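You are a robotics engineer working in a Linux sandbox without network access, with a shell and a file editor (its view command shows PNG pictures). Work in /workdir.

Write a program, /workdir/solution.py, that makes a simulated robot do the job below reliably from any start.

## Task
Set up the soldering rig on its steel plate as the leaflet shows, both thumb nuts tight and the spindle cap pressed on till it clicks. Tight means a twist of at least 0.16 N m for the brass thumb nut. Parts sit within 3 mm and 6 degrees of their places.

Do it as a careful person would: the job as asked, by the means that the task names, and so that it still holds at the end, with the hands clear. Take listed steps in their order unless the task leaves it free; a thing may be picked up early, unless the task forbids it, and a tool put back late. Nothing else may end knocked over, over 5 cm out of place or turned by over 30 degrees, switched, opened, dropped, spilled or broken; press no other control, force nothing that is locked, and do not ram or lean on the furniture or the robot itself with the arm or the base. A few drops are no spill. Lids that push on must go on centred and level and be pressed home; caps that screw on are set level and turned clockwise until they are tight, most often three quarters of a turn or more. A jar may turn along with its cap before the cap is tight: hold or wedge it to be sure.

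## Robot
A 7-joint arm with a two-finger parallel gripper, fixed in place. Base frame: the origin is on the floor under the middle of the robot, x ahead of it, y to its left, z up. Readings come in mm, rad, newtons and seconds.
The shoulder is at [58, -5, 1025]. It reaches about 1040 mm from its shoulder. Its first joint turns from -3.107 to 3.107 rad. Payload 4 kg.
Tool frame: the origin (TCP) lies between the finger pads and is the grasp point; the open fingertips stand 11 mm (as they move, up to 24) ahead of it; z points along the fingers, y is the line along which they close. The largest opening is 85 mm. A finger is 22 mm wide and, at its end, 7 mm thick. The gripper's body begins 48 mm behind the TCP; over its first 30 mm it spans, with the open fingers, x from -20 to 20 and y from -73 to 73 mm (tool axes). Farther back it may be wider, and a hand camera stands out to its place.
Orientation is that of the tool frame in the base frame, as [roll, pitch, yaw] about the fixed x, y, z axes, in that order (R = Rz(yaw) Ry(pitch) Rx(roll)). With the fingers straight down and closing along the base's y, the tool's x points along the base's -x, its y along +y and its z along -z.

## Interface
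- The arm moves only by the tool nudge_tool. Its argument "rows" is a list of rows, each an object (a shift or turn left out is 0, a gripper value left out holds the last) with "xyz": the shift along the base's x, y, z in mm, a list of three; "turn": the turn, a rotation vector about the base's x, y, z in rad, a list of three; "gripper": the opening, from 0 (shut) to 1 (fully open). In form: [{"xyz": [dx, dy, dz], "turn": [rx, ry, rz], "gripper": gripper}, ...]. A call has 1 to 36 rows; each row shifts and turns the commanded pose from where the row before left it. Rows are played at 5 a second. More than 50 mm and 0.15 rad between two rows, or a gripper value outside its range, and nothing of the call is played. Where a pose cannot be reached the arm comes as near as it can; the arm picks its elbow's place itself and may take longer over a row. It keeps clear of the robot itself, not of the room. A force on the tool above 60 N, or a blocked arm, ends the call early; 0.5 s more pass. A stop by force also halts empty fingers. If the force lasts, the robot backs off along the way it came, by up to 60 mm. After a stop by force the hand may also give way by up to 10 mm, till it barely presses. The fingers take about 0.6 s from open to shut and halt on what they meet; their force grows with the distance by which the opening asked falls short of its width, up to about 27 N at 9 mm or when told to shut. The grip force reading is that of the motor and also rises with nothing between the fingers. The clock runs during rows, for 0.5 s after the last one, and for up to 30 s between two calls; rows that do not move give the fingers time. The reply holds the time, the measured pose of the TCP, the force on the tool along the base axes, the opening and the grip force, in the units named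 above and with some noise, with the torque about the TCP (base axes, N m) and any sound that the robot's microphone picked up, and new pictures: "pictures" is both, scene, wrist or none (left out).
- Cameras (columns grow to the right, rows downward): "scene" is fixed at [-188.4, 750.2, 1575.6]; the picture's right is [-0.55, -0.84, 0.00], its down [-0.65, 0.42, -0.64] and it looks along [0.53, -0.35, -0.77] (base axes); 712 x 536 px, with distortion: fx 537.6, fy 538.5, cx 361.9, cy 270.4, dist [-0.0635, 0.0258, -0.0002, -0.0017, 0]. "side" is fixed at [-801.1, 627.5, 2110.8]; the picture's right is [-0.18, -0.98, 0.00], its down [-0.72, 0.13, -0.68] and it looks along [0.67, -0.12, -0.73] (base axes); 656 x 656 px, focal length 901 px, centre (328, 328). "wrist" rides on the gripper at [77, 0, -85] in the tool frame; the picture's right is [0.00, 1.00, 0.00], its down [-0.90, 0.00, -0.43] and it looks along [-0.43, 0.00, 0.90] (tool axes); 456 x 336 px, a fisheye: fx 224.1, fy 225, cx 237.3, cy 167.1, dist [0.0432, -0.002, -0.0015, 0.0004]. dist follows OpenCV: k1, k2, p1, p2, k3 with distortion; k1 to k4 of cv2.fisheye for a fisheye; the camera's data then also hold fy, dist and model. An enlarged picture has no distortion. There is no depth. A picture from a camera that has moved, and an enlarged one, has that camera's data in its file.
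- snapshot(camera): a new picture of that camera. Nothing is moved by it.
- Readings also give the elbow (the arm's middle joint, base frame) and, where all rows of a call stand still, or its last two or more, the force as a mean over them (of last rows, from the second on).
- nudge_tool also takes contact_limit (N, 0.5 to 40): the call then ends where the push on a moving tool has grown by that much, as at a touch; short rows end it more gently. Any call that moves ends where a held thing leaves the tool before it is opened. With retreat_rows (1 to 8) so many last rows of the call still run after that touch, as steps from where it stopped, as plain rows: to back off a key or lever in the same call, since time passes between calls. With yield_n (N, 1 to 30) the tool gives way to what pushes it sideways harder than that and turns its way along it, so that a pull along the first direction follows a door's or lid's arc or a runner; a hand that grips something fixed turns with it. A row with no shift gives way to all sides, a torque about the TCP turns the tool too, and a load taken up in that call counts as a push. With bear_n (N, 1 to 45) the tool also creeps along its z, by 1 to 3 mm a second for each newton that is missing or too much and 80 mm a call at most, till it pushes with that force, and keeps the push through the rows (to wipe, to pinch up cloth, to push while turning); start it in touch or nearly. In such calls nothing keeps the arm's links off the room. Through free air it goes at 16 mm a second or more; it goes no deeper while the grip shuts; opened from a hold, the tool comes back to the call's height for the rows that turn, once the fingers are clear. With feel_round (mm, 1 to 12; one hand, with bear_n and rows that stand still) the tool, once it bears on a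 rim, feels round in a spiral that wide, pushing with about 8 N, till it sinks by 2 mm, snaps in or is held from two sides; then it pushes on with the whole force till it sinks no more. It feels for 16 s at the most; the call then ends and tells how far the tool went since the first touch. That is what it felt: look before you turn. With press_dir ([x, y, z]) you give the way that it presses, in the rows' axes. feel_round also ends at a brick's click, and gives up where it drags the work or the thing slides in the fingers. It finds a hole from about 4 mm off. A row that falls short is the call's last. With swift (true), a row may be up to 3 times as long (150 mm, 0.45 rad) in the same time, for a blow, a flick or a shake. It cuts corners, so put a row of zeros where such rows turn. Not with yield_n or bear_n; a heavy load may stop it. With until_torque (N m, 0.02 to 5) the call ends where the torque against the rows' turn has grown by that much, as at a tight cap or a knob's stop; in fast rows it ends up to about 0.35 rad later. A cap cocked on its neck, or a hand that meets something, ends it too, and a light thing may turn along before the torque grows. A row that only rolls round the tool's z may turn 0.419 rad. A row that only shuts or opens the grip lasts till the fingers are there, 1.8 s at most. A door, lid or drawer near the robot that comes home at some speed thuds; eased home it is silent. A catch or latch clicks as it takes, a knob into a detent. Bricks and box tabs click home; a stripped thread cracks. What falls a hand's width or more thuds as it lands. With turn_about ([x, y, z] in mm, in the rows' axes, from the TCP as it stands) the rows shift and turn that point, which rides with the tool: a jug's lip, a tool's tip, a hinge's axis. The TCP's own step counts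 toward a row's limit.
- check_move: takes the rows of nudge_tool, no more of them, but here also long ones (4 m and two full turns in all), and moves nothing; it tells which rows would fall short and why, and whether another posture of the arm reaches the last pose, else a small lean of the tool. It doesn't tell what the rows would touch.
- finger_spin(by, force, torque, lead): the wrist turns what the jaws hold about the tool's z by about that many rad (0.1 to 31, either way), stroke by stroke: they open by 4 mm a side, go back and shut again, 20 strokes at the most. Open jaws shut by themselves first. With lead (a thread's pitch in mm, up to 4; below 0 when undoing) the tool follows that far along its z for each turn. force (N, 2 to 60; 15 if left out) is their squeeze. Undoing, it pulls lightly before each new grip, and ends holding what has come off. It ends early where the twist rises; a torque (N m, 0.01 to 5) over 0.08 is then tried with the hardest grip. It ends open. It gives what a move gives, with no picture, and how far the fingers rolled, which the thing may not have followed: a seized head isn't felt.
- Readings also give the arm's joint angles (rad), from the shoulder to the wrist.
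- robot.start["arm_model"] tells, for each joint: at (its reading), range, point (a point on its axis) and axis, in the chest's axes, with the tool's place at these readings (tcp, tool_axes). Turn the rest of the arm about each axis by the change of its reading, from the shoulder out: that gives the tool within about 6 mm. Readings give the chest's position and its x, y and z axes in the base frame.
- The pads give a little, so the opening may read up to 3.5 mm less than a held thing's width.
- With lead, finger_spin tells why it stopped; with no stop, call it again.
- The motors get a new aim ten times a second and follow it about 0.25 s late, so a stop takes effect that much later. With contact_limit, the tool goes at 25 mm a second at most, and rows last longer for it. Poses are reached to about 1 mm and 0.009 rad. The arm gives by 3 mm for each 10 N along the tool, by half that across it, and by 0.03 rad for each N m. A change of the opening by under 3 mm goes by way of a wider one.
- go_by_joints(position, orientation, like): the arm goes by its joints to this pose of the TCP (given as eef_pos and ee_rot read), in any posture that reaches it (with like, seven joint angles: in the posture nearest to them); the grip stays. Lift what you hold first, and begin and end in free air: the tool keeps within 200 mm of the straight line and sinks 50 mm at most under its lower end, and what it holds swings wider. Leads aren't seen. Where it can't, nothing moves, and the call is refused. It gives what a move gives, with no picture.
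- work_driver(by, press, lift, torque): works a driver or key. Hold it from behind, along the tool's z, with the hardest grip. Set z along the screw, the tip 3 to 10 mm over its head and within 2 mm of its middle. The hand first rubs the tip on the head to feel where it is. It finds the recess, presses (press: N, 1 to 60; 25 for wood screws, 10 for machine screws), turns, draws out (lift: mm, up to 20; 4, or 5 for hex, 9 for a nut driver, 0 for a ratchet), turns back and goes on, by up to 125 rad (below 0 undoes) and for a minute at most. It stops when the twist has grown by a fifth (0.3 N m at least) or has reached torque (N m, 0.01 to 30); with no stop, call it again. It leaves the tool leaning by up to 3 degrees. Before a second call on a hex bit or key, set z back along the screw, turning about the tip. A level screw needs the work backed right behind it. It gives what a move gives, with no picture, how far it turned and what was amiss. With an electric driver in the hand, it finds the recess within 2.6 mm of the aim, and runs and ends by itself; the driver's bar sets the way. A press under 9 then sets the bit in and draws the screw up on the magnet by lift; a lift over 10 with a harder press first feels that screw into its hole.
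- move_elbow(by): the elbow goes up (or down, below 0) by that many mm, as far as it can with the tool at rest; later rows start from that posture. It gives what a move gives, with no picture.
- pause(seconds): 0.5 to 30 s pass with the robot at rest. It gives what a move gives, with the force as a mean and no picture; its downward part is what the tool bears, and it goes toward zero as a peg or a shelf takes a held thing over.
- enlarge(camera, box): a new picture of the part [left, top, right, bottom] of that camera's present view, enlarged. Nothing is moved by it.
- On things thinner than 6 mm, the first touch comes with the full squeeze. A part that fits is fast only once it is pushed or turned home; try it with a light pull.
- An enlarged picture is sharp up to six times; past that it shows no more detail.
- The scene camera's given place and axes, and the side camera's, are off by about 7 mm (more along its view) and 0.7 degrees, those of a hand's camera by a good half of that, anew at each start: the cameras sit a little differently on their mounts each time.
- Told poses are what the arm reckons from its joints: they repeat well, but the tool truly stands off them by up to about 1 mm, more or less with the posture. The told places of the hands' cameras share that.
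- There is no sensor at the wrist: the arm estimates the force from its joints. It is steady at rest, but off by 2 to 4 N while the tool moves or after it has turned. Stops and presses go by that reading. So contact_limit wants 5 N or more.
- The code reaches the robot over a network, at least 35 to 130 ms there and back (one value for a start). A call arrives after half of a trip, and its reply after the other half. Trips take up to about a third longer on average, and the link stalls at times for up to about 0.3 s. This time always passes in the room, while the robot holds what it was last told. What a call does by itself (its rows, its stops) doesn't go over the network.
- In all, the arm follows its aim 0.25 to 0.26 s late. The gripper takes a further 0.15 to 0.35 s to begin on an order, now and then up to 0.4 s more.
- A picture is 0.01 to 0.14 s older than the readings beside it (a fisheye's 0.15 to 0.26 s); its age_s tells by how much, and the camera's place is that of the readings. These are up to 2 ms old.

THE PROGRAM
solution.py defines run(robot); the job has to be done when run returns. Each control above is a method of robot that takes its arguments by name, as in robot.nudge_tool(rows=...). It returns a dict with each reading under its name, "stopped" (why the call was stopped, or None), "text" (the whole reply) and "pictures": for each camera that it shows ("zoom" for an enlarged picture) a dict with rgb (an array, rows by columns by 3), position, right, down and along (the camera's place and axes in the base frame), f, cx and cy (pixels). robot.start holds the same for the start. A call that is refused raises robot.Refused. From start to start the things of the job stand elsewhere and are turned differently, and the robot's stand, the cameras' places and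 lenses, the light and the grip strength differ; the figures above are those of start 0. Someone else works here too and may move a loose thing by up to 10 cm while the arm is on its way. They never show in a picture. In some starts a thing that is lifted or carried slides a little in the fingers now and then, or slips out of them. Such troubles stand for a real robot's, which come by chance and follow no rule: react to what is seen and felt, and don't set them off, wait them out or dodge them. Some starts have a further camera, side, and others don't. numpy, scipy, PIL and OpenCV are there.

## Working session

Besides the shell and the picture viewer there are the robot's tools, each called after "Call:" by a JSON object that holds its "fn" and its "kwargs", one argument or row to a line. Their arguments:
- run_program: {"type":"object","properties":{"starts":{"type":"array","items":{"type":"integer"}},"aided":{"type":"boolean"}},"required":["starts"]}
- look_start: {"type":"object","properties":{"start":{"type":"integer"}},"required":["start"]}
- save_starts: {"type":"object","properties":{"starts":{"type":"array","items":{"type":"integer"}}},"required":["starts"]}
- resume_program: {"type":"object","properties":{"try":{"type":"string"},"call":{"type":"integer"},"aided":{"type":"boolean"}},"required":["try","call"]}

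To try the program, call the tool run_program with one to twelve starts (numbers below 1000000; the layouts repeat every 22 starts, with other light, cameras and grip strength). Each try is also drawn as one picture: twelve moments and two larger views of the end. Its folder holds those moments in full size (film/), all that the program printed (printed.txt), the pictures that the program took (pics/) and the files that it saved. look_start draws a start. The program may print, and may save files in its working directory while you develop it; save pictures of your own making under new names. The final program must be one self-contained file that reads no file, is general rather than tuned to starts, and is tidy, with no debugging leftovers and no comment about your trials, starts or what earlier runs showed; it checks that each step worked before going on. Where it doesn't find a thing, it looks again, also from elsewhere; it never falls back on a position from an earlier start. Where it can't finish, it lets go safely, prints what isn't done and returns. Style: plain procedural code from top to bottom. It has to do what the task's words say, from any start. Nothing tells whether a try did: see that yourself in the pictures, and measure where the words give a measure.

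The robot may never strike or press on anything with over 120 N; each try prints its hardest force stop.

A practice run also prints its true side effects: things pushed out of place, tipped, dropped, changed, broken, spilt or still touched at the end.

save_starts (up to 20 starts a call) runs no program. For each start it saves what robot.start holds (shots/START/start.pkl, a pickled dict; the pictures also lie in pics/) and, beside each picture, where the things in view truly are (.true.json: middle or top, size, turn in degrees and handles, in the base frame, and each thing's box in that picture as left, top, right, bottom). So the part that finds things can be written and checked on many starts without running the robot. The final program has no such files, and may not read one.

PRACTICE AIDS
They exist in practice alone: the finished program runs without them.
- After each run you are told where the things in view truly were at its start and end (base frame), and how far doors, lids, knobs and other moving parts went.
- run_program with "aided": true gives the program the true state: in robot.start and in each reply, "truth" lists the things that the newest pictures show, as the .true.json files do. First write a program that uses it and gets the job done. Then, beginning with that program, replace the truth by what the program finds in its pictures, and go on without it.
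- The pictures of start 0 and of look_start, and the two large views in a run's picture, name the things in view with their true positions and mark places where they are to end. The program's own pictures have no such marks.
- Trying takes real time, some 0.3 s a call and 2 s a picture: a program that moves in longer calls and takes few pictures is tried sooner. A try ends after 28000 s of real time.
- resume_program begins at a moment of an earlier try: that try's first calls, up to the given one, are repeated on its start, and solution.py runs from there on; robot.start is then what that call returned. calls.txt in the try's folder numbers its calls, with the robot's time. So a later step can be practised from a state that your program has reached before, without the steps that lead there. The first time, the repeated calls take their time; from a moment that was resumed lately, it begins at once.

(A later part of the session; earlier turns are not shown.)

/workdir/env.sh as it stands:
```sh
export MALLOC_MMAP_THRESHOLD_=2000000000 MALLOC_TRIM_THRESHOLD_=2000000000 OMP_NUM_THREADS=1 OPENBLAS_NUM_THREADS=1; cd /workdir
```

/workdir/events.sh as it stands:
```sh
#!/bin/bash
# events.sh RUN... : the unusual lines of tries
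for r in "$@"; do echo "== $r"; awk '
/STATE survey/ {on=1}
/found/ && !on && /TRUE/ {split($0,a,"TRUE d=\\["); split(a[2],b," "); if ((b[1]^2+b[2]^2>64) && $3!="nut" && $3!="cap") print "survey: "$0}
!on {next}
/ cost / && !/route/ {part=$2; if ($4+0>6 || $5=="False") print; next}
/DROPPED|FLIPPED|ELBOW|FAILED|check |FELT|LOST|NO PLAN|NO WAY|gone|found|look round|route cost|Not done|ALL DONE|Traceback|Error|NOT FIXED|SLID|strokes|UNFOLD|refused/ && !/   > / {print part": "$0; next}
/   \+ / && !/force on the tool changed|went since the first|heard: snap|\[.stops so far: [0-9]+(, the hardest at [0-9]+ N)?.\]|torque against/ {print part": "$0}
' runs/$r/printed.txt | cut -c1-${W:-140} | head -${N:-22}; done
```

Call:
{"fn": "run_program", "kwargs": {
  "starts": [47,48,50,55,46,34,40,41,37],
  "aided": true
}}

```text
start 47: the program ran to its end; ended at 1304 s after 541 calls; force stops 0; side effects: none; picture: runs/031_start47/film.png
truly, at the start (base frame, mm): steel base plate middle [330.0, 383.0, 765.0], turned -40.0 degrees; green carrier plate middle [238.0, 251.0, 758.0], turned -49.0 degrees; blue repair board middle [178.0, 545.0, 758.0], turned -45.0 degrees; black spacer middle [22.0, 651.0, 749.0], turned 82.0 degrees; red toe clamp middle [106.0, 528.0, 757.0], turned -45.0 degrees; black spacer middle [102.0, 402.0, 757.0], turned 139.0 degrees; red toe clamp middle [158.0, 477.0, 757.0], turned -45.0 degrees; reel spindle middle [144.0, 327.0, 767.0], turned 104.0 degrees; blue solder spool middle [378.0, 98.0, 754.0], turned -42.0 degrees; square steel dish middle [230.0, 600.0, 746.0], turned 135.0 degrees; yellow tip sponge middle [-25.0, 502.0, 749.0], turned 129.0 degrees; brass wool tin middle [617.0, 147.0, 755.0], turned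 -180.0 degrees; shut flux jar middle [406.0, 206.0, 760.0], turned -51.0 degrees; grey iron cradle middle [672.0, 277.0, 757.0], turned 51.0 degrees; cordless iron middle [518.0, 162.0, 749.0], turned 59.0 degrees; brass thumb nut middle [289.0, 576.0, 746.0], turned -165.0 degrees
truly, at the end (base frame, mm): steel base plate middle [330.0, 383.0, 765.0], turned -40.0 degrees; green carrier plate middle [270.0, 370.0, 773.0], turned 140.0 degrees; blue repair board middle [270.0, 370.0, 777.0], turned -40.0 degrees; black spacer middle [317.0, 331.0, 760.0], turned 153.0 degrees; red toe clamp middle [227.0, 406.0, 779.0], turned 140.0 degrees; black spacer middle [223.0, 411.0, 760.0], turned -160.0 degrees; red toe clamp middle [312.0, 335.0, 779.0], turned -40.0 degrees; reel spindle middle [367.0, 294.0, 781.0], turned 119.0 degrees; blue solder spool middle [367.0, 295.0, 782.0], turned -171.0 degrees; square steel dish middle [279.0, 454.0, 757.0], turned 140.0 degrees; yellow tip sponge middle [279.0, 454.0, 763.0], turned -130.0 degrees; brass wool tin middle [337.0, 405.0, 766.0], turned -160.0 degrees; shut flux jar middle [391.0, 360.0, 771.0], turned 59.0 degrees; grey iron cradle middle [405.0, 414.0, 768.0], turned 140.0 degrees; cordless iron middle [378.0, 437.0, 786.0], turned -40.0 degrees; brass thumb nut middle [222.0, 411.0, 789.0], turned 116.0 degrees

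start 48: the program ran to its end; ended at 1625 s after 930 calls; force stops 0; side effects: sr carrier on the floor; picture: runs/031_start48/film.png
truly, at the start (base frame, mm): steel base plate middle [361.0, 483.0, 765.0], turned -43.0 degrees; green carrier plate middle [266.0, 360.0, 758.0], turned -41.0 degrees; blue repair board middle [175.0, 647.0, 758.0], turned -45.0 degrees; black spacer middle [36.0, 677.0, 749.0], turned -115.0 degrees; red toe clamp middle [103.0, 631.0, 757.0], turned -45.0 degrees; black spacer middle [431.0, 619.0, 749.0], turned 175.0 degrees; red toe clamp middle [154.0, 580.0, 757.0], turned -45.0 degrees; reel spindle middle [177.0, 517.0, 767.0], turned -157.0 degrees; blue solder spool middle [506.0, 148.0, 754.0], turned 79.0 degrees; square steel dish middle [293.0, 685.0, 746.0], turned -31.0 degrees; yellow tip sponge middle [420.0, 818.0, 749.0], turned -129.0 degrees; brass wool tin middle [650.0, 384.0, 755.0], turned 95.0 degrees; shut flux jar middle [499.0, 343.0, 760.0], turned 116.0 degrees; grey iron cradle middle [624.0, 223.0, 757.0], turned -159.0 degrees; cordless iron middle [526.0, 260.0, 749.0], turned 44.0 degrees; brass thumb nut middle [223.0, 717.0, 746.0], turned -15.0 degrees
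truly, at the end (base frame, mm): steel base plate middle [361.0, 483.0, 765.0], turned -43.0 degrees; green carrier plate middle [-243.0, 176.0, 4.0], turned 26.0 degrees; blue repair board middle [175.0, 647.0, 758.0], turned -45.0 degrees; black spacer middle [346.0, 431.0, 760.0], turned -157.0 degrees; red toe clamp middle [103.0, 631.0, 757.0], turned -45.0 degrees; black spacer middle [256.0, 515.0, 760.0], turned 116.0 degrees; red toe clamp middle [154.0, 580.0, 757.0], turned -45.0 degrees; reel spindle middle [394.0, 392.0, 781.0], turned -180.0 degrees; blue solder spool middle [395.0, 393.0, 782.0], turned 67.0 degrees; square steel dish middle [314.0, 556.0, 757.0], turned 47.0 degrees; yellow tip sponge middle [314.0, 556.0, 763.0], turned -43.0 degrees; brass wool tin middle [371.0, 505.0, 766.0], turned -142.0 degrees; shut flux jar middle [421.0, 457.0, 771.0], turned 145.0 degrees; grey iron cradle middle [438.0, 510.0, 768.0], turned -42.0 degrees; cordless iron middle [411.0, 535.0, 786.0], turned -42.0 degrees; brass thumb nut middle [223.0, 717.0, 746.0], turned -15.0 degrees

start 50: the program ran to its end; ended at 1457 s after 652 calls; force stops 0; side effects: none; picture: runs/031_start50/film.png
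truly, at the start (base frame, mm): steel base plate middle [369.0, 407.0, 765.0], turned -49.0 degrees; green carrier plate middle [246.0, 296.0, 758.0], turned -45.0 degrees; blue repair board middle [213.0, 574.0, 758.0], turned -45.0 degrees; black spacer middle [154.0, 668.0, 749.0], turned -79.0 degrees; red toe clamp middle [142.0, 558.0, 757.0], turned -45.0 degrees; black spacer middle [95.0, 597.0, 749.0], turned 33.0 degrees; red toe clamp middle [193.0, 507.0, 757.0], turned -45.0 degrees; reel spindle middle [34.0, 524.0, 767.0], turned -15.0 degrees; blue solder spool middle [541.0, 278.0, 754.0], turned -133.0 degrees; square steel dish middle [295.0, 634.0, 746.0], turned 23.0 degrees; yellow tip sponge middle [215.0, 711.0, 749.0], turned 49.0 degrees; brass wool tin middle [625.0, 340.0, 755.0], turned 44.0 degrees; shut flux jar middle [721.0, 400.0, 760.0], turned -70.0 degrees; grey iron cradle middle [493.0, 503.0, 757.0], turned -33.0 degrees; cordless iron middle [603.0, 173.0, 749.0], turned -92.0 degrees; brass thumb nut middle [177.0, 430.0, 751.0], turned 36.0 degrees
truly, at the end (base frame, mm): steel base plate middle [369.0, 407.0, 765.0], turned -49.0 degrees; green carrier plate middle [308.0, 404.0, 773.0], turned 131.0 degrees; blue repair board middle [308.0, 404.0, 777.0], turned -49.0 degrees; black spacer middle [348.0, 358.0, 760.0], turned 3.0 degrees; red toe clamp middle [344.0, 363.0, 779.0], turned -50.0 degrees; black spacer middle [267.0, 451.0, 760.0], turned 29.0 degrees; red toe clamp middle [271.0, 446.0, 779.0], turned 131.0 degrees; reel spindle middle [392.0, 313.0, 781.0], turned 61.0 degrees; blue solder spool middle [392.0, 313.0, 782.0], turned -147.0 degrees; square steel dish middle [330.0, 485.0, 757.0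], turned -49.0 degrees; yellow tip sponge middle [330.0, 486.0, 763.0], turned -139.0 degrees; brass wool tin middle [380.0, 427.0, 766.0], turned 139.0 degrees; shut flux jar middle [426.0, 374.0, 771.0], turned -179.0 degrees; grey iron cradle middle [448.0, 426.0, 768.0], turned -49.0 degrees; cordless iron middle [425.0, 452.0, 786.0], turned -49.0 degrees; brass thumb nut middle [348.0, 357.0, 789.0], turned -99.0 degrees

start 55: the program ran to its end; ended at 1446 s after 621 calls; force stops 0; side effects: none; picture: runs/031_start55/film.png
truly, at the start (base frame, mm): steel base plate middle [324.0, 377.0, 765.0], turned -48.0 degrees; green carrier plate middle [170.0, 301.0, 758.0], turned -47.0 degrees; blue repair board middle [143.0, 574.0, 758.0], turned -45.0 degrees; black spacer middle [173.0, 447.0, 749.0], turned 52.0 degrees; red toe clamp middle [71.0, 558.0, 757.0], turned -45.0 degrees; black spacer middle [197.0, 748.0, 749.0], turned 46.0 degrees; red toe clamp middle [122.0, 507.0, 757.0], turned -45.0 degrees; reel spindle middle [-12.0, 587.0, 767.0], turned -152.0 degrees; blue solder spool middle [281.0, 180.0, 754.0], turned -23.0 degrees; square steel dish middle [262.0, 585.0, 746.0], turned -15.0 degrees; yellow tip sponge middle [170.0, 667.0, 749.0], turned 4.0 degrees; brass wool tin middle [580.0, 230.0, 755.0], turned 135.0 degrees; shut flux jar middle [418.0, 493.0, 760.0], turned 54.0 degrees; grey iron cradle middle [558.0, 352.0, 757.0], turned -18.0 degrees; cordless iron middle [484.0, 184.0, 749.0], turned 171.0 degrees; brass thumb nut middle [8.0, 541.0, 750.0], turned -138.0 degrees
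truly, at the end (base frame, mm): steel base plate middle [324.0, 377.0, 765.0], turned -47.0 degrees; green carrier plate middle [263.0, 372.0, 773.0], turned 132.0 degrees; blue repair board middle [263.0, 372.0, 777.0], turned -48.0 degrees; black spacer middle [221.0, 418.0, 760.0], turned 67.0 degrees; red toe clamp middle [226.0, 413.0, 779.0], turned 133.0 degrees; black spacer middle [305.0, 326.0, 760.0], turned 64.0 degrees; red toe clamp middle [299.0, 332.0, 779.0], turned -49.0 degrees; reel spindle middle [349.0, 284.0, 781.0], turned -164.0 degrees; blue solder spool middle [349.0, 285.0, 782.0], turned 74.0 degrees; square steel dish middle [283.0, 453.0, 757.0], turned 42.0 degrees; yellow tip sponge middle [283.0, 454.0, 763.0], turned 43.0 degrees; brass wool tin middle [334.0, 398.0, 766.0], turned 153.0 degrees; shut flux jar middle [381.0, 346.0, 771.0], turned 41.0 degrees; grey iron cradle middle [402.0, 397.0, 768.0], turned -48.0 degrees; cordless iron middle [377.0, 424.0, 786.0], turned -48.0 degrees; brass thumb nut middle [304.0, 327.0, 789.0], turned -165.0 degrees

start 46: the program ran to its end; ended at 1554 s after 713 calls; force stops 0; side effects: none; picture: runs/031_start46/film.png
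truly, at the start (base frame, mm): steel base plate middle [583.0, 466.0, 765.0], turned -120.0 degrees; green carrier plate middle [408.0, 380.0, 758.0], turned -45.0 degrees; blue repair board middle [355.0, 645.0, 758.0], turned -45.0 degrees; black spacer middle [372.0, 330.0, 749.0], turned -103.0 degrees; red toe clamp middle [283.0, 629.0, 757.0], turned -45.0 degrees; black spacer middle [427.0, 525.0, 749.0], turned 63.0 degrees; red toe clamp middle [334.0, 578.0, 757.0], turned -45.0 degrees; reel spindle middle [150.0, 583.0, 767.0], turned 39.0 degrees; blue solder spool middle [541.0, 213.0, 754.0], turned -30.0 degrees; square steel dish middle [435.0, 690.0, 746.0], turned -40.0 degrees; yellow tip sponge middle [468.0, 762.0, 749.0], turned 52.0 degrees; brass wool tin middle [843.0, 307.0, 755.0], turned 148.0 degrees; shut flux jar middle [723.0, 241.0, 760.0], turned 158.0 degrees; grey iron cradle middle [765.0, 404.0, 757.0], turned 144.0 degrees; cordless iron middle [669.0, 301.0, 749.0], turned -148.0 degrees; brass thumb nut middle [211.0, 694.0, 746.0], turned 33.0 degrees
truly, at the end (base frame, mm): steel base plate middle [582.0, 467.0, 765.0], turned -120.0 degrees; green carrier plate middle [560.0, 524.0, 773.0], turned 59.0 degrees; blue repair board middle [561.0, 524.0, 776.0], turned -121.0 degrees; black spacer middle [529.0, 471.0, 760.0], turned 169.0 degrees; red toe clamp middle [532.0, 477.0, 779.0], turned -121.0 degrees; black spacer middle [592.0, 577.0, 760.0], turned -53.0 degrees; red toe clamp middle [588.0, 571.0, 779.0], turned 59.0 degrees; reel spindle middle [501.0, 415.0, 781.0], turned -10.0 degrees; blue solder spool middle [541.0, 213.0, 754.0], turned -30.0 degrees; square steel dish middle [644.0, 528.0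, 757.0], turned 150.0 degrees; yellow tip sponge middle [644.0, 528.0, 763.0], turned 60.0 degrees; brass wool tin middle [606.0, 463.0, 766.0], turned -142.0 degrees; shut flux jar middle [570.0, 403.0, 771.0], turned -142.0 degrees; grey iron cradle middle [625.0, 398.0, 768.0], turned 60.0 degrees; cordless iron middle [669.0, 301.0, 749.0], turned -148.0 degrees; brass thumb nut middle [591.0, 577.0, 789.0], turned 39.0 degrees

start 34: the program ran to its end; ended at 4510 s after 2047 calls; force stops 0; side effects: none; picture: runs/031_start34/film.png
truly, at the start (base frame, mm): steel base plate middle [316.0, 462.0, 765.0], turned 135.0 degrees; green carrier plate middle [158.0, 343.0, 758.0], turned -47.0 degrees; blue repair board middle [143.0, 574.0, 758.0], turned -45.0 degrees; black spacer middle [-47.0, 473.0, 749.0], turned 27.0 degrees; red toe clamp middle [71.0, 558.0, 757.0], turned -45.0 degrees; black spacer middle [312.0, 638.0, 749.0], turned -85.0 degrees; red toe clamp middle [122.0, 507.0, 757.0], turned -45.0 degrees; reel spindle middle [189.0, 651.0, 767.0], turned 23.0 degrees; blue solder spool middle [335.0, 243.0, 754.0], turned -171.0 degrees; square steel dish middle [178.0, 744.0, 746.0], turned -132.0 degrees; yellow tip sponge middle [107.0, 687.0, 749.0], turned -140.0 degrees; brass wool tin middle [465.0, 246.0, 755.0], turned -63.0 degrees; shut flux jar middle [589.0, 180.0, 760.0], turned -140.0 degrees; grey iron cradle middle [655.0, 372.0, 757.0], turned -75.0 degrees; cordless iron middle [345.0, 120.0, 749.0], turned -37.0 degrees; brass thumb nut middle [-49.0, 548.0, 746.0], turned -79.0 degrees
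truly, at the end (base frame, mm): steel base plate middle [316.0, 462.0, 765.0], turned 135.0 degrees; green carrier plate middle [377.0, 470.0, 773.0], turned -44.0 degrees; blue repair board middle [377.0, 470.0, 777.0], turned 136.0 degrees; black spacer middle [333.0, 513.0, 760.0], turned -116.0 degrees; red toe clamp middle [416.0, 431.0, 779.0], turned -45.0 degrees; black spacer middle [421.0, 426.0, 760.0], turned 21.0 degrees; red toe clamp middle [338.0, 508.0, 779.0], turned 135.0 degrees; reel spindle middle [286.0, 553.0, 781.0], turned 24.0 degrees; blue solder spool middle [285.0, 553.0, 782.0], turned 131.0 degrees; square steel dish middle [361.0, 387.0, 757.0], turned -134.0 degrees; yellow tip sponge middle [484.0, 291.0, 749.0], turned 180.0 degrees; brass wool tin middle [307.0, 440.0, 766.0], turned -22.0 degrees; shut flux jar middle [257.0, 490.0, 771.0], turned 45.0 degrees; grey iron cradle middle [238.0, 438.0, 768.0], turned 135.0 degrees; cordless iron middle [266.0, 411.0, 786.0], turned 135.0 degrees; brass thumb nut middle [333.0, 513.0, 789.0], turned 141.0 degrees

start 40: the program ran to its end; ended at 1539 s after 687 calls; force stops 0; side effects: none; picture: runs/031_start40/film.png
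truly, at the start (base frame, mm): steel base plate middle [462.0, 330.0, 765.0], turned -49.0 degrees; green carrier plate middle [330.0, 230.0, 758.0], turned -44.0 degrees; blue repair board middle [295.0, 482.0, 758.0], turned -44.0 degrees; black spacer middle [232.0, 594.0, 749.0], turned -31.0 degrees; red toe clamp middle [224.0, 465.0, 757.0], turned -44.0 degrees; black spacer middle [342.0, 525.0, 749.0], turned 108.0 degrees; red toe clamp middle [275.0, 414.0, 757.0], turned -44.0 degrees; reel spindle middle [175.0, 573.0, 767.0], turned 68.0 degrees; blue solder spool middle [705.0, 103.0, 754.0], turned -96.0 degrees; square steel dish middle [357.0, 673.0, 746.0], turned -87.0 degrees; yellow tip sponge middle [425.0, 561.0, 749.0], turned -160.0 degrees; brass wool tin middle [674.0, 326.0, 755.0], turned 136.0 degrees; shut flux jar middle [515.0, 135.0, 760.0], turned -49.0 degrees; grey iron cradle middle [825.0, 326.0, 757.0], turned -125.0 degrees; cordless iron middle [612.0, 208.0, 749.0], turned 66.0 degrees; brass thumb nut middle [83.0, 496.0, 746.0], turned -108.0 degrees
truly, at the end (base frame, mm): steel base plate middle [462.0, 330.0, 765.0], turned -49.0 degrees; green carrier plate middle [401.0, 327.0, 773.0], turned 132.0 degrees; blue repair board middle [400.0, 327.0, 776.0], turned -48.0 degrees; black spacer middle [442.0, 280.0, 760.0], turned 52.0 degrees; red toe clamp middle [364.0, 367.0, 779.0], turned 131.0 degrees; black spacer middle [360.0, 373.0, 760.0], turned 72.0 degrees; red toe clamp middle [438.0, 285.0, 779.0], turned -48.0 degrees; reel spindle middle [485.0, 237.0, 781.0], turned 135.0 degrees; blue solder spool middle [485.0, 237.0, 782.0], turned -81.0 degrees; square steel dish middle [423.0, 407.0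, 757.0], turned -48.0 degrees; yellow tip sponge middle [423.0, 408.0, 763.0], turned -48.0 degrees; brass wool tin middle [473.0, 351.0, 766.0], turned 37.0 degrees; shut flux jar middle [519.0, 298.0, 771.0], turned -27.0 degrees; grey iron cradle middle [541.0, 349.0, 768.0], turned -49.0 degrees; cordless iron middle [516.0, 377.0, 786.0], turned -49.0 degrees; brass thumb nut middle [360.0, 373.0, 789.0], turned -65.0 degrees

start 41: the program ran to its end; ended at 1850 s after 923 calls; force stops 0; side effects: none; picture: runs/031_start41/film.png
truly, at the start (base frame, mm): steel base plate middle [293.0, 480.0, 765.0], turned -49.0 degrees; green carrier plate middle [183.0, 368.0, 758.0], turned -50.0 degrees; blue repair board middle [122.0, 630.0, 758.0], turned -41.0 degrees; black spacer middle [21.0, 521.0, 757.0], turned 101.0 degrees; red toe clamp middle [52.0, 609.0, 757.0], turned -41.0 degrees; black spacer middle [320.0, 698.0, 749.0], turned -161.0 degrees; red toe clamp middle [106.0, 562.0, 757.0], turned -41.0 degrees; reel spindle middle [296.0, 804.0, 767.0], turned 43.0 degrees; blue solder spool middle [481.0, 166.0, 754.0], turned -87.0 degrees; square steel dish middle [450.0, 542.0, 746.0], turned 117.0 degrees; yellow tip sponge middle [222.0, 831.0, 749.0], turned -28.0 degrees; brass wool tin middle [694.0, 353.0, 755.0], turned 144.0 degrees; shut flux jar middle [178.0, 691.0, 760.0], turned -87.0 degrees; grey iron cradle middle [672.0, 442.0, 757.0], turned 16.0 degrees; cordless iron middle [526.0, 352.0, 749.0], turned -134.0 degrees; brass thumb nut middle [248.0, 705.0, 746.0], turned -125.0 degrees
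truly, at the end (base frame, mm): steel base plate middle [293.0, 480.0, 765.0], turned -49.0 degrees; green carrier plate middle [232.0, 478.0, 773.0], turned -49.0 degrees; blue repair board middle [232.0, 478.0, 776.0], turned -49.0 degrees; black spacer middle [273.0, 431.0, 760.0], turned -159.0 degrees; red toe clamp middle [267.0, 436.0, 779.0], turned -50.0 degrees; black spacer middle [191.0, 525.0, 760.0], turned -91.0 degrees; red toe clamp middle [195.0, 519.0, 779.0], turned 130.0 degrees; reel spindle middle [316.0, 387.0, 781.0], turned -15.0 degrees; blue solder spool middle [315.0, 386.0, 782.0], turned 140.0 degrees; square steel dish middle [254.0, 558.0, 757.0], turned 131.0 degrees; yellow tip sponge middle [255.0, 558.0, 763.0], turned 41.0 degrees; brass wool tin middle [304.0, 501.0, 766.0], turned 125.0 degrees; shut flux jar middle [349.0, 448.0, 771.0], turned -19.0 degrees; grey iron cradle middle [373.0, 499.0, 768.0], turned 131.0 degrees; cordless iron middle [526.0, 352.0, 749.0], turned -134.0 degrees; brass thumb nut middle [191.0, 524.0, 789.0], turned -97.0 degrees

start 37: the program ran to its end; ended at 1665 s after 719 calls; force stops 0; side effects: none; picture: runs/031_start37/film.png
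truly, at the start (base frame, mm): steel base plate middle [378.0, 474.0, 765.0], turned 135.0 degrees; green carrier plate middle [259.0, 368.0, 758.0], turned -48.0 degrees; blue repair board middle [213.0, 645.0, 758.0], turned -45.0 degrees; black spacer middle [156.0, 468.0, 749.0], turned -50.0 degrees; red toe clamp middle [142.0, 629.0, 757.0], turned -45.0 degrees; black spacer middle [463.0, 576.0, 749.0], turned 108.0 degrees; red toe clamp middle [193.0, 578.0, 757.0], turned -45.0 degrees; reel spindle middle [344.0, 698.0, 767.0], turned -135.0 degrees; blue solder spool middle [472.0, 299.0, 754.0], turned 22.0 degrees; square steel dish middle [19.0, 615.0, 746.0], turned -66.0 degrees; yellow tip sponge middle [324.0, 833.0, 749.0], turned -76.0 degrees; brass wool tin middle [675.0, 390.0, 755.0], turned 41.0 degrees; shut flux jar middle [572.0, 411.0, 760.0], turned -174.0 degrees; grey iron cradle middle [521.0, 125.0, 757.0], turned -139.0 degrees; cordless iron middle [515.0, 229.0, 749.0], turned 52.0 degrees; brass thumb nut middle [130.0, 438.0, 746.0], turned 136.0 degrees
truly, at the end (base frame, mm): steel base plate middle [378.0, 475.0, 765.0], turned 135.0 degrees; green carrier plate middle [440.0, 482.0, 773.0], turned -45.0 degrees; blue repair board middle [440.0, 482.0, 777.0], turned 135.0 degrees; black spacer middle [396.0, 525.0, 760.0], turned 100.0 degrees; red toe clamp middle [401.0, 521.0, 779.0], turned 135.0 degrees; black spacer middle [483.0, 438.0, 760.0], turned 8.0 degrees; red toe clamp middle [478.0, 443.0, 779.0], turned -44.0 degrees; reel spindle middle [349.0, 566.0, 781.0], turned 99.0 degrees; blue solder spool middle [350.0, 566.0, 782.0], turned -92.0 degrees; square steel dish middle [422.0, 400.0,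 757.0], turned -135.0 degrees; yellow tip sponge middle [423.0, 399.0, 763.0], turned 135.0 degrees; brass wool tin middle [368.0, 453.0, 766.0], turned -10.0 degrees; shut flux jar middle [320.0, 503.0, 771.0], turned 141.0 degrees; grey iron cradle middle [301.0, 451.0, 768.0], turned 135.0 degrees; cordless iron middle [327.0, 425.0, 786.0], turned 135.0 degrees; brass thumb nut middle [483.0, 437.0, 789.0], turned -136.0 degrees
```

```bash
. /workdir/env.sh; W=190 N=45 ./events.sh 031_start46 031_start41 031_start48 | grep -v "hardest press"
```

```text
== 031_start46
spacer: [80]   FELT [-0.82 -0.43 -0.84] [-2.2 -0.7  0.8]
carrier: [98]   DROPPED carrier 27 [546.67 496.46 815.96] 61.08
carrier: [101]   LOST 0.0 [547.91 498.38 845.11]
carrier: [126] look round 0.64
carrier: [126] found carrier [516.79 402.07 759.47] 19.01 0.34 0.2 TRUE d=[-0.2  0.3  3.3] tilt=19/19
carrier: [126] check carrier [516.79 402.07 759.47] 0.2 835.0
carrier: [133] found carrier [517.13 401.9  759.94] 19.39 0.36 0.21 TRUE d=[-0.6  0.5  2.8] tilt=19/19
carrier: [155]   FELT [-0.12 -0.16 -2.47] [ 0.9 -1.4  1.4]
board: [172]   route cost 60 False True
clamp: [206]   FELT [-1.08 -1.67 -1.9 ] [ 0.7 -0.6 -0.3]
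nut: [258]   strokes 20 [-168.2    20.63    0.03]
[469] dish cost 6.02 False gap 6 pick [-191.57   20.     -0.  ] place [-282.95   20.      0.  ]
[491] dish cost 36.86 True gap 6 pick [-102.16   30.     -0.  ] place [-162.53   30.01   -0.01]
dish: [493]   ELBOW 104.44 242.85
dish: [505]   route cost 66 True False
jar: [532]   up or down SLID 0.66 0.71 [-0.48 -0.18 -1.74]
jar: [536]   up or down SLID 0.67 0.71 [-0.08 -0.5  -1.68]
spindle: [610]   DROPPED spindle 7 [435.26 470.72 831.74] 36.82
spindle: [613]   LOST 0.0 [435.21 471.23 842.85]
spindle: [638] look round 0.62
spindle: [638] found spindle [397.89 478.94 743.1 ] 7.65 0.09 0.08 TRUE d=[ -8.6  10.8 -22.7] tilt=96/8
spindle: [638] check spindle [397.89 478.94 743.1 ] 0.08 841.6
spindle: [645] found spindle [370.68 510.56 743.86] 95.69 0.3 0.1 TRUE d=[-2.3  0.5  5.8] tilt=96/96
spindle: [645] check spindle [370.68 510.56 743.86] 0.1 835.0
spindle: [652] found spindle [369.82 510.61 746.25] 96.5 0.4 0.13 TRUE d=[-1.6  0.2  3.8] tilt=96/96
[652] spindle cost 17.12 True gap 6 pick [-101.55   56.5     0.14] place [-100.89  -40.     -0.04]
[659] spindle cost 48.6 True gap 6 pick [-103.16   55.76   -0.92] place [-14.64 -54.97  -0.01]
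[666] spindle cost 19.12 True gap 6 pick [-102.21   51.86    0.02] place [-96.04 -45.    -0.05]
[673] spindle cost 18.53 True gap 6 pick [-102.09   56.29    0.02] place [-100.96  -40.     -0.04]
[680] spindle cost 48.74 True gap 6 pick [-100.92   55.52    2.55] place [-14.64 -54.97  -0.01]
spindle: [693]   turned SLID 0.74 TRUE d=[ 1.2 -1.6  5.4] tilt=96/96
spindle: [712]   FELT [-4.    0.78 -4.94] [-0.2  0.2  0. ]
spindle: [713]   NO WAY TO PUT inf
spindle: Traceback (most recent call last):
spindle: ValueError: matmul: Input operand 1 does not have enough dimensions (has 0, gufunc core with signature (n?,k),(k,m?)->(n?,m?) requires 1)
spindle: ALL DONE 451.903898753
== 031_start41
carrier: [101]   DROPPED carrier 35 [181.72 367.6  810.5 ] 56.72
carrier: [104]   LOST 0.0 [182.4  366.65 841.7 ]
carrier: [129] look round 0.64
carrier: [129] found carrier [181.55 368.54 755.47] 0.0 0.26 0.26 TRUE d=[ 2.4 -0.5 -2. ] tilt=0/0
carrier: [129] check carrier [181.55 368.54 755.47] 0.26 835.0
clamp: [210]   FELT [-0.8  -0.75  0.56] [1.8 0.7 3.1]
clamp: [237]   FELT [-0.25  0.46  2.07] [-1.7 -4.   6.8]
[241] nut cost 5.48 False gap 6 pick [-180.32   10.     -0.  ] place [-289.04   10.      0.  ]
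nut: [249] found nut [246.18 704.57 739.3 ] 0.0 0.36 0.36 TRUE d=[1.8 0.4 0.4] tilt=0/0
[325] cradle cost 11.14 True gap 6 pick [-291.29  -10.      0.  ] place [-193.86  -10.01    0.01]
cradle: [352]   up or down SLID 0.49 0.65 [-1.24 -1.06 -1.77]
dish: [378]   up or down SLID 0.4 0.67 [-0.84 -0.79 -5.21]
dish: [383]   up or down SLID 0.38 0.63 [-0.59 -0.72 -5.23]
jar: [399] found jar [175.71 690.62 739.55] 0.0 0.11 0.11 TRUE d=[-27.7  64.4   0.7] tilt=0/0
jar: [433] look round 0.61
jar: [433] found jar [145.4  755.87 740.23] 0.0 0.26 0.26 TRUE d=[ 2.6 -0.9  0. ] tilt=0/0
jar: [433] check jar [145.4  755.87 740.23] 0.26 835.0
jar: [440] found jar [146.76 755.16 737.8 ] 0.0 0.24 0.24 TRUE d=[ 1.2 -0.2  2.5] tilt=0/0
jar: [455]   ELBOW 146.2 270.57
jar: [456]    + move_elbow ['out of reach, approached as far as the arm can: row 1']
tin: [482]   route cost 63 True False
sponge: [508]    + nudge_tool ['stopped in row 5: the held thing left the tool; the commanded pose is now the measured one']
sponge: [509]   LOST 0.0 [220.39 830.34 777.36]
sponge: [534] look round 0.64
sponge: [534] found sponge [219.15 831.4  739.84] 0.0 0.63 0.63 TRUE d=[ 2.9 -0.4  0.9] tilt=0/0
sponge: [534] check sponge [219.15 831.4  739.84] 0.63 835.0
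sponge: [555]   ELBOW 136.16 301.77
spindle: [590]   FELT [-1.25  0.61  3.47] [ 2.6 -4.7  9.8]
cap: [645]   DROPPED cap 0 [340.04 388.38 847.3 ] 79.83
cap: [648]   LOST 0.0 [339.36 388.5  866.31]
cap: [673] look round 0.6
cap: [673] found cap [420.82 384.24 739.51] 0.0 0.6 0.6 
cap: [673] check cap [420.82 384.24 739.51] 0.6 835.0
cap: [712]   NOT FIXED False
cap: [712] check cap [314.79 386.86 800.45] 0.6 858.95
cap: [719] found cap [330.38 387.51 797.35] 0.62 0.4 0.4 
cap: [719] check cap [330.38 387.51 797.35] 0.4 855.85
cap: [726] found cap [329.9  387.53 796.61] 0.62 0.42 0.42 
iron: [759]   ends [np.float64(0.33), np.float64(0.35)] FLIPPED
iron: [766]   ends [np.float64(0.31), np.float64(0.5)] FLIPPED
iron: [773]   ends [np.float64(0.29), np.float64(0.3)] FLIPPED
iron: [780]   ends [np.float64(0.3), np.float64(0.5)] FLIPPED
iron: [787]   ends [np.float64(0.34), np.float64(0.36)] FLIPPED
iron: [794]   ends [np.float64(0.32), np.float64(0.52)] FLIPPED
iron: [801]   ends [np.float64(0.35), np.float64(0.36)] FLIPPED
== 031_start48
carrier: [98]    + nudge_tool ['heard: thud']
carrier: [98]   DROPPED carrier 6 [265.83 360.43 810.01] 56.25
carrier: [101]   LOST 0.0 [265.61 360.11 840.83]
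carrier: [126] look round 0.63
carrier: [151] look round 0.62
carrier: [176] look round 0.65
carrier: [201] look round 0.57
carrier: [226] look round 0.63
carrier: [251] look round 0.63
carrier: [276] look round 0.66
carrier: [301] look round 0.56
carrier: [326] look round 0.63
carrier: [351] look round 0.62
carrier: [376] look round 0.64
carrier: [401] look round 0.58
carrier: [426] look round 0.63
carrier: [451] look round 0.63
carrier: [476] look round 0.65
carrier: [501] look round 0.59
carrier: [526] look round 0.63
carrier: [551] look round 0.61
carrier: [576] look round 0.63
carrier: [601] look round 0.59
carrier: [626] look round 0.63
carrier: [651] look round 0.62
carrier: [676] look round 0.66
carrier: [676] FAILED carrier
cradle: [681]   route cost 27 False False
cradle: [690]   route cost 66 False True
tin: [771]   route cost 94 True False
sponge: [799]   ELBOW 138.95 306.88
iron: Not done ['carrier', 'board', 'clamp', 'clamp', 'nut', 'nut'] 930.384384441
```

```bash
. /workdir/env.sh; W=170 N=70 ./events.sh 031_start34 | grep -v "hardest press"; W=170 N=30 ./events.sh 031_start47 031_start50 031_start55 031_start40 031_start37 | grep -v "hardest press"
```

```text
== 031_start34
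spacer: [67]   FELT [-0.42 -0.34  0.44] [-0.9  1.5  0.9]
board: [139]   DROPPED board 28 [358.18 483.07 829.89] 72.2
board: [142]   LOST 0.0 [358.43 482.11 853.64]
board: [167] look round 0.46
board: [192] look round 0.44
board: [217] look round 0.46
board: [242] look round 0.49
board: [242] found board [345.96 492.83 784.89] 16.89 0.42 0.25 TRUE d=[ 0.  -0.5 -0. ] tilt=19/17
board: [242] check board [345.96 492.83 784.89] 0.25 839.86
board: [249] found board [346.05 492.66 784.96] 18.18 0.38 0.22 TRUE d=[-0.1 -0.3 -0.1] tilt=19/18
board: [259]    + nudge_tool ['stopped in row 3: the held thing left the tool; the commanded pose is now the measured one']
board: [261] check board [346.52 492.62 785.46] 0.22 841.09
board: [267]   ends [np.float64(0.02), np.float64(0.03)] FLIPPED
board: [293] look round 0.47
board: [293] found board [343.28 474.22 779.7 ] 0.0 0.12 0.12 TRUE d=[-0.3 -1.2 -1.9] tilt=3/0
board: [293] check board [343.28 474.22 779.7 ] 0.12 835.0
board: [299]   ends [np.float64(0.08), np.float64(0.19)] FLIPPED
dish: [482]   DROPPED dish 12 [360.9  413.06 838.29] 71.2
dish: [485]   LOST 0.0 [358.07 409.9  857.44]
dish: [510] look round 0.51
dish: [510] found dish [346.72 461.9  748.18] 0.0 0.12 0.12 TRUE d=[-2.7 -5.9 26.6] tilt=49/0
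dish: [510] check dish [346.72 461.9  748.18] 0.12 835.0
dish: [517] found dish [341.71 453.18 783.97] 130.98 0.46 0.23 TRUE d=[-0.9 -0.7  1.1] tilt=49/131
dish: [517] check dish [341.71 453.18 783.97] 0.23 853.02
dish: [525] found dish [341.48 452.91 783.93] 131.5 0.53 0.27 TRUE d=[-0.7 -0.3  1.2] tilt=49/132
[525] dish cost 8.67 False gap 6 pick [-201.2     2.52  -10.85] place [-266.97   45.      0.  ]
[546] dish cost 51.0 False gap 6 pick [-262.9  -35.    -0. ] place [-260.74   55.      0.  ]
dish: [552]   route cost 151 False False
dish: [564]   route cost 156 False True
jar: [603]   ELBOW 124.9 199.0
jar: [604]    + move_elbow ['out of reach, approached as far as the arm can: row 1']
jar: [607]   ELBOW 134.02 179.94
jar: [608]    + move_elbow ['out of reach, approached as far as the arm can: row 1']
jar: [616]   route cost 114 True False
tin: [644]   route cost 49 True False
sponge: [680]   FELT [1.61 1.86 6.  ] [-2.8  3.   8.7]
sponge: [690]   FELT [1.67 1.52 5.85] [0.  0.6 6.4]
sponge: [701]   FELT [1.36 1.9  6.14] [-2.9  0.8  6. ]
sponge: [734]   FELT [0.75 2.64 6.01] [-1.4  1.5  9.5]
sponge: [744]   FELT [2.08 1.82 6.18] [-3.4  3.4  7.2]
sponge: [754]   FELT [1.25 1.49 5.91] [-1.1  3.4  8.4]
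sponge: [787]   FELT [2.12 1.33 5.92] [-0.5  2.7  6.4]
sponge: [797]   FELT [1.43 1.32 5.71] [-1.1  3.5  6.2]
sponge: [807]   FELT [1.81 2.16 5.73] [-2.  -0.7  7.2]
sponge: [840]   FELT [2.28 1.75 6.12] [-3.6  1.4  6.5]
sponge: [850]   FELT [1.47 1.97 5.64] [-2.5  1.8  8.3]
sponge: [860]   FELT [1.68 1.93 5.59] [-3.3  2.8  6.5]
sponge: [893]   FELT [1.38 1.87 5.77] [-3.5  3.   6.4]
sponge: [903]   FELT [0.95 1.37 6.2 ] [-4.4  4.4  9.5]
sponge: [913]   FELT [2.06 1.14 5.79] [-2.6  2.7  8. ]
sponge: [946]   FELT [1.38 1.67 5.55] [-2.   1.6  7.1]
sponge: [956]   FELT [1.54 1.82 5.83] [-2.9  1.9  5.4]
sponge: [967]   FELT [2.07 1.61 5.7 ] [-2.8  1.2  5.6]
sponge: [1000]   FELT [1.55 0.93 5.86] [-0.8  1.5  6.4]
sponge: [1010]   FELT [1.6  2.28 5.42] [-2.2  1.9  8.4]
sponge: [1020]   FELT [1.32 2.03 5.95] [-1.3  3.5  6.7]
sponge: [1053]   FELT [0.94 2.46 5.76] [-3.   3.   6.7]
sponge: [1063]   FELT [1.79 1.81 6.35] [-1.9  1.7  7. ]
sponge: [1073]   FELT [2.62 1.47 5.97] [0.4 4.3 6. ]
sponge: [1106]   FELT [1.67 2.15 5.93] [-0.9  2.   6.3]
sponge: [1116]   FELT [1.2  2.19 5.64] [-3.8 -0.4  7.1]
sponge: [1126]   FELT [0.95 2.6  5.63] [-3.7  1.9  8.4]
sponge: [1159]   FELT [1.12 1.57 5.88] [-2.8  0.5  7.2]
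sponge: [1169]   FELT [0.9  1.42 5.93] [-2.2  0.7  7.4]
sponge: [1179]   FELT [1.65 2.91 5.87] [-0.5  3.2  8.4]
sponge: [1212]   FELT [2.02 1.87 5.72] [-0.6  1.5  8.2]
sponge: [1222]   FELT [2.03 1.34 5.72] [-0.1  2.2  7.9]
sponge: [1232]   FELT [2.18 1.53 5.86] [-2.5  2.7  7. ]
sponge: [1265]   FELT [1.1  2.16 6.03] [-3.   2.9  4.1]
sponge: [1275]   FELT [0.3  2.66 5.8 ] [-3.6  1.4  6.9]
== 031_start47
carrier: [99]   DROPPED carrier 15 [238.98 250.56 809.55] 55.81
carrier: [102]   LOST 0.0 [238.54 250.67 840.45]
carrier: [127] look round 0.6
carrier: [127] found carrier [239.16 250.28 753.02] 0.0 0.23 0.22 TRUE d=[-0.2 -0.3  0.5] tilt=0/0
carrier: [127] check carrier [239.16 250.28 753.02] 0.23 835.0
carrier: [134] found carrier [239.33 249.55 752.95] 0.0 0.34 0.34 TRUE d=[-0.3  0.4  0.6] tilt=0/0
carrier: [156]   FELT [-0.09 -0.95 -0.18] [-0.7 -0.7  0. ]
clamp: [209]   FELT [-1.42 -0.04 -0.37] [2.6 1.5 2.9]
jar: [362]   up or down SLID 0.71 0.73 [-0.45 -0.27 -1.46]
jar: [366]   up or down SLID 0.69 0.69 [ 0.42 -0.34 -1.53]
tin: [377]   ELBOW 130.13 221.53
tin: [378]    + move_elbow ['out of reach, approached as far as the arm can: row 1']
tin: [382]   ELBOW 146.25 181.69
tin: [383]    + move_elbow ['out of reach, approached as far as the arm can: row 1']
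tin: [391]   route cost 314 False False
iron: ALL DONE 347.410531231
== 031_start50
clamp: [209]   DROPPED clamp 8 [354.15 352.53 836.18] 70.33
clamp: [212]   LOST 0.0 [346.07 362.69 853.98]
clamp: [237] look round 0.6
clamp: [237] found clamp [325.74 398.84 778.02] 3.71 0.44 0.43 TRUE d=[ 1.  -0.5 -0.5] tilt=5/4
clamp: [237] check clamp [325.74 398.84 778.02] 0.43 835.0
nut: [291]   FELT [-0.3   0.11  0.95] [-2.1  4.1  7.2]
[299] nut cost 10.64 False gap 6 pick [-305.42  -34.61   -0.65] place [-269.75   55.      0.  ]
jar: [430] check tin [717.76 353.45 740.07] 0.22 835.0
iron: [588]   DROPPED iron 1 [579.3  223.99 823.9 ] 55.87
iron: [591]   LOST 0.0 [571.93 250.65 846.25]
iron: [616] look round 0.61
iron: [616] found iron [538.36 215.51 740.  ] 0.0 0.25 0.25 TRUE d=[ 3.8 -2.  -0.5] tilt=180/0
iron: [616] check iron [538.36 215.51 740.  ] 0.25 835.0
iron: ALL DONE 598.497710263
== 031_start55
spacer: [71]    + nudge_tool ['stopped in row 12: the held thing left the tool; the commanded pose is now the measured one']
spacer: [72]   LOST 0.0 [223.27 463.79 813.22]
spacer: [124] look round 0.6
spacer: [124] found spacer [222.45 581.07 740.39] 1.41 0.38 0.38 TRUE d=[ 1.7  0.  -0.4] tilt=0/1
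spacer: [124] check spacer [222.45 581.07 740.39] 0.38 835.0
carrier: [178]   FELT [ 0.86 -0.39 -0.56] [-1.6 -0.8  2.6]
clamp: [257]   FELT [-1.48  0.96  0.04] [ 2.8 -0.8  2.2]
nut: [284]   FELT [-0.74 -0.34  0.49] [1.3 0.5 9.1]
[292] nut cost 6.44 False gap 6 pick [-140.47  -24.95   -2.06] place [-268.45   25.      0.  ]
nut: [293]   route cost 579.24 True True
nut: [300] found nut [ 10.38 537.95 746.14] 48.55 0.25 0.13 TRUE d=[ 0.9 -0.4 -0.3] tilt=48/49
[300] nut cost 6.35 False gap 6 pick [-141.16  -23.54   -0.57] place [-268.45   25.      0.  ]
nut: [308] found nut [  9.92 538.27 746.81] 48.0 0.32 0.16 TRUE d=[ 1.3 -0.7 -1.1] tilt=48/48
cradle: [366]   route cost 1128.75 True True
tin: [452]   ELBOW 127.77 201.53
tin: [453]    + move_elbow ['out of reach, approached as far as the arm can: row 1']
tin: [456]   ELBOW 131.52 184.06
tin: [457]    + move_elbow ['out of reach, approached as far as the arm can: row 1']
tin: [465]   route cost 62 True False
iron: ALL DONE 409.235698877
== 031_start40
carrier: [98]   DROPPED carrier 6 [331.15 229.47 809.29] 56.18
carrier: [101]   LOST 0.0 [330.24 229.75 841.55]
carrier: [126] look round 0.6
carrier: [126] found carrier [329.85 232.22 753.33] 1.1 0.22 0.22 TRUE d=[ 0.2 -0.1  0.2] tilt=0/1
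carrier: [126] check carrier [329.85 232.22 753.33] 0.22 835.0
carrier: [133] found carrier [330.09 232.39 753.54] 1.1 0.29 0.29 TRUE d=[-0.1 -0.3 -0. ] tilt=0/1
clamp: [233]   FELT [ 0.73  0.13 -0.11] [-1.  -1.5  1.1]
nut: [252]   DROPPED nut 4 [307.11 399.22 830.77] 63.16
nut: [255]   LOST 0.0 [307.75 398.29 849.63]
nut: [310] look round 0.54
nut: [310] found nut [239.12 420.73 747.95] 0.0 0.35 0.35 TRUE d=[120.9 -46.7  34.7] tilt=0/0
nut: [310] check nut [239.12 420.73 747.95] 0.35 835.0
nut: [317] found nut [239.83 420.39 747.63] 0.0 0.32 0.32 TRUE d=[120.2 -46.4  35. ] tilt=0/0
cradle: [348]   route cost 91 True False
dish: [392]   DROPPED dish 1 [406.32 537.29 808.09] 41.36
dish: [395]   LOST 0.0 [406.32 537.9  828.31]
dish: [420] look round 0.51
dish: [420] found dish [384.36 606.12 739.54] 0.0 0.24 0.24 TRUE d=[ 0.6 -0.1  0.2] tilt=0/0
dish: [420] check dish [384.36 606.12 739.54] 0.24 835.0
jar: [466]   route cost 28 True False
tin: [491]   route cost 132 True False
spool: [569]   route cost 210 False True
iron: [625]   DROPPED iron 20 [534.43 356.18 847.68] 79.81
iron: [628]   LOST 0.0 [516.25 376.56 869.5 ]
iron: [653] look round 0.54
iron: [653] found iron [524.51 369.76 776.79] 1.34 0.27 0.27 TRUE d=[-0.1 -1.  -0.3] tilt=0/1
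iron: [653] check iron [524.51 369.76 776.79] 0.27 840.99
iron: [660] found iron [525.03 369.07 776.67] 1.34 0.22 0.22 TRUE d=[-0.6 -0.3 -0.2] tilt=0/1
iron: ALL DONE 665.968289583
== 031_start37
survey: [24] found dish [502.67 169.6  740.06] 0.0 0.07 0.07 TRUE d=[-483.7  445.4   -0.3] tilt=0/0
survey: [79] found dish [559.33 143.38 739.97] 0.0 0.07 0.07 TRUE d=[-540.3  471.6   -0.2] tilt=0/0
spacer: [190]   DROPPED spacer 1 [193.69 484.6  833.28] 64.5
spacer: [193]   LOST 0.0 [194.49 484.87 853.03]
spacer: [218] look round 0.53
spacer: [218] found spacer [173.13 475.8  739.93] 0.0 0.34 0.34 TRUE d=[-1.1  0.2  0.1] tilt=0/0
spacer: [218] check spacer [173.13 475.8  739.93] 0.34 835.0
clamp: [326]   FELT [-1.61 -0.23  0.25] [-0.5  0.1  1.2]
nut: [364] found nut [131.35 438.05 740.31] 0.0 0.43 0.38 TRUE d=[-1.3 -0.  -0.7] tilt=0/0
[387] nut cost 5.59 False gap 6 pick [-174.   10.    0.] place [-286.31   10.      0.  ]
nut: [391]   route cost 26 True False
nut: [395] found nut [385.5  665.87 740.26] 0.0 0.28 0.28 TRUE d=[  97.5 -228.9   42.4] tilt=0/0
nut: [441] check cradle [556.5  165.54 739.83] 0.26 835.0
nut: [444]   ELBOW 145.2 210.5
nut: [445]    + move_elbow ['out of reach, approached as far as the arm can: row 1']
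nut: [449]   ELBOW 133.42 182.37
nut: [450]    + move_elbow ['out of reach, approached as far as the arm can: row 1']
nut: [453] found cradle [556.8  165.36 739.11] 0.0 0.28 0.28 TRUE d=[-0.8  0.6  0.2] tilt=0/0
cradle: [459]   route cost 67 False False
cradle: [468]   route cost 74 False True
tin: [549]   route cost 70 True False
tin: [559]   FELT [-1.74 -0.24  2.  ] [ 0.9 -1.3  0.6]
[563] sponge cost 11.11 False gap 6 pick [-140.69   29.     16.25] place [-273.54   29.     16.25]
iron: ALL DONE 547.864084532
```

```bash
. /workdir/env.sh; grep -a -n "ends \[" runs/031_start*/printed.txt | sed 's/np.float64//g' | cut -c10-110 | awk '{printf "%s | ", $0; if (NR%3==0) print ""}' | sed 's/printed.txt:[0-9]*://g; s/start//g' | head -50; for r in runs/031_start*; do echo $r $(stat -c %y $r/printed.txt) $(grep -a "ALL DONE\|Not done" $r/printed.txt); done
```

```text
34/[131]   ends [(0.5), (0.22)]  | 34/[248]   ends [(0.34), (0.15)]  | 34/[256]   ends [(0.37), (0.15)]  | 
34/[267]   ends [(0.02), (0.03)] FLIPPED | 34/[299]   ends [(0.08), (0.19)] FLIPPED | 34/[306]   ends [(0.41), (0.16)]  | 
34/[332]   ends [(0.5), (0.14)]  | 34/[358]   ends [(0.48), (0.13)]  | 34/[2025]   ends [(0.44), (0.26)]  | 
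37/[284]   ends [(0.43), (0.2)]  | 37/[310]   ends [(0.4), (0.14)]  | 37/[337]   ends [(0.47), (0.12)]  | 
37/[699]   ends [(0.34), (0.23)]  | 40/[165]   ends [(0.46), (0.2)]  | 40/[191]   ends [(0.46), (0.16)]  | 
40/[217]   ends [(0.4), (0.13)]  | 40/[617]   ends [(0.39), (0.23)]  | 40/[659]   ends [(0.22), (0.19)]  | 
40/[667]   ends [(0.29), (0.19)]  | 41/[168]   ends [(0.43), (0.19)]  | 41/[194]   ends [(0.37), (0.12)]  | 
41/[221]   ends [(0.48), (0.14)]  | 41/[759]   ends [(0.33), (0.35)] FLIPPED | 41/[766]   ends [(0.31), (0.5)] FLIPPED | 
41/[773]   ends [(0.29), (0.3)] FLIPPED | 41/[780]   ends [(0.3), (0.5)] FLIPPED | 41/[787]   ends [(0.34), (0.36)] FLIPPED | 
41/[794]   ends [(0.32), (0.52)] FLIPPED | 41/[801]   ends [(0.35), (0.36)] FLIPPED | 41/[808]   ends [(0.3), (0.49)] FLIPPED | 
41/[815]   ends [(0.32), (0.34)] FLIPPED | 41/[822]   ends [(0.31), (0.49)] FLIPPED | 41/[829]   ends [(0.35), (0.37)] FLIPPED | 
41/[836]   ends [(0.32), (0.53)] FLIPPED | 41/[843]   ends [(0.34), (0.35)] FLIPPED | 41/[850]   ends [(0.29), (0.48)] FLIPPED | 
41/[857]   ends [(0.36), (0.37)] FLIPPED | 41/[864]   ends [(0.3), (0.49)] FLIPPED | 41/[871]   ends [(0.35), (0.36)] FLIPPED | 
41/[878]   ends [(0.29), (0.48)] FLIPPED | 41/[885]   ends [(0.35), (0.37)] FLIPPED | 41/[892]   ends [(0.3), (0.5)] FLIPPED | 
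41/[899]   ends [(0.34), (0.36)] FLIPPED | 41/[906]   ends [(0.27), (0.45)] FLIPPED | 41/[913]   ends [(0.35), (0.36)] FLIPPED | 
41/[920]   ends [(0.31), (0.52)] FLIPPED | 46/[166]   ends [(0.51), (0.24)]  | 46/[191]   ends [(0.45), (0.13)]  | 
46/[217]   ends [(0.51), (0.14)]  | 47/[167]   ends [(0.51), (0.21)]  | 47/[193]   ends [(0.49), (0.12)]  | 
47/[220]   ends [(0.46), (0.13)]  | 47/[520]   ends [(0.43), (0.3)]  | 48/[901]   ends [(0.43), (0.27)]  | 
50/[149]   ends [(0.48), (0.21)]  | 50/[175]   ends [(0.53), (0.15)]  | 50/[201]   ends [(0.49), (0.18)]  | 
50/[243]   ends [(0.38), (0.11)]  | 50/[250]   ends [(0.33), (0.1)]  | 50/[579]   ends [(0.38), (0.34)]  | 
50/[623]   ends [(0.34), (0.24)]  | 50/[630]   ends [(0.52), (0.31)]  | 55/[46]   ends [(0.23), (0.18)]  | 
55/[189]   ends [(0.47), (0.21)]  | 55/[215]   ends [(0.45), (0.12)]  | 55/[241]   ends [(0.51), (0.16)]  | 
55/[598]   ends [(0.27), (0.24)]  | runs/031_start34 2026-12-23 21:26:33.324604518 +0000 Not done ['sponge'] 1106.084425557
runs/031_start37 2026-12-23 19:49:21.084604518 +0000 ALL DONE 547.864084532
runs/031_start40 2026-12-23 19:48:46.988604518 +0000 ALL DONE 665.968289583
runs/031_start41 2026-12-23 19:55:25.772826617 +0000 Not done ['iron'] 691.391477715
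runs/031_start46 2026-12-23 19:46:49.940604518 +0000 ALL DONE 451.903898753
runs/031_start47 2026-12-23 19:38:23.444604518 +0000 ALL DONE 347.410531231
runs/031_start48 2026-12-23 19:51:37.596681718 +0000 Not done ['carrier', 'board', 'clamp', 'clamp', 'nut', 'nut'] 930.384384441
runs/031_start50 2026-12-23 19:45:44.372604518 +0000 ALL DONE 598.497710263
runs/031_start55 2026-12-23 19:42:38.664604518 +0000 ALL DONE 409.235698877
```

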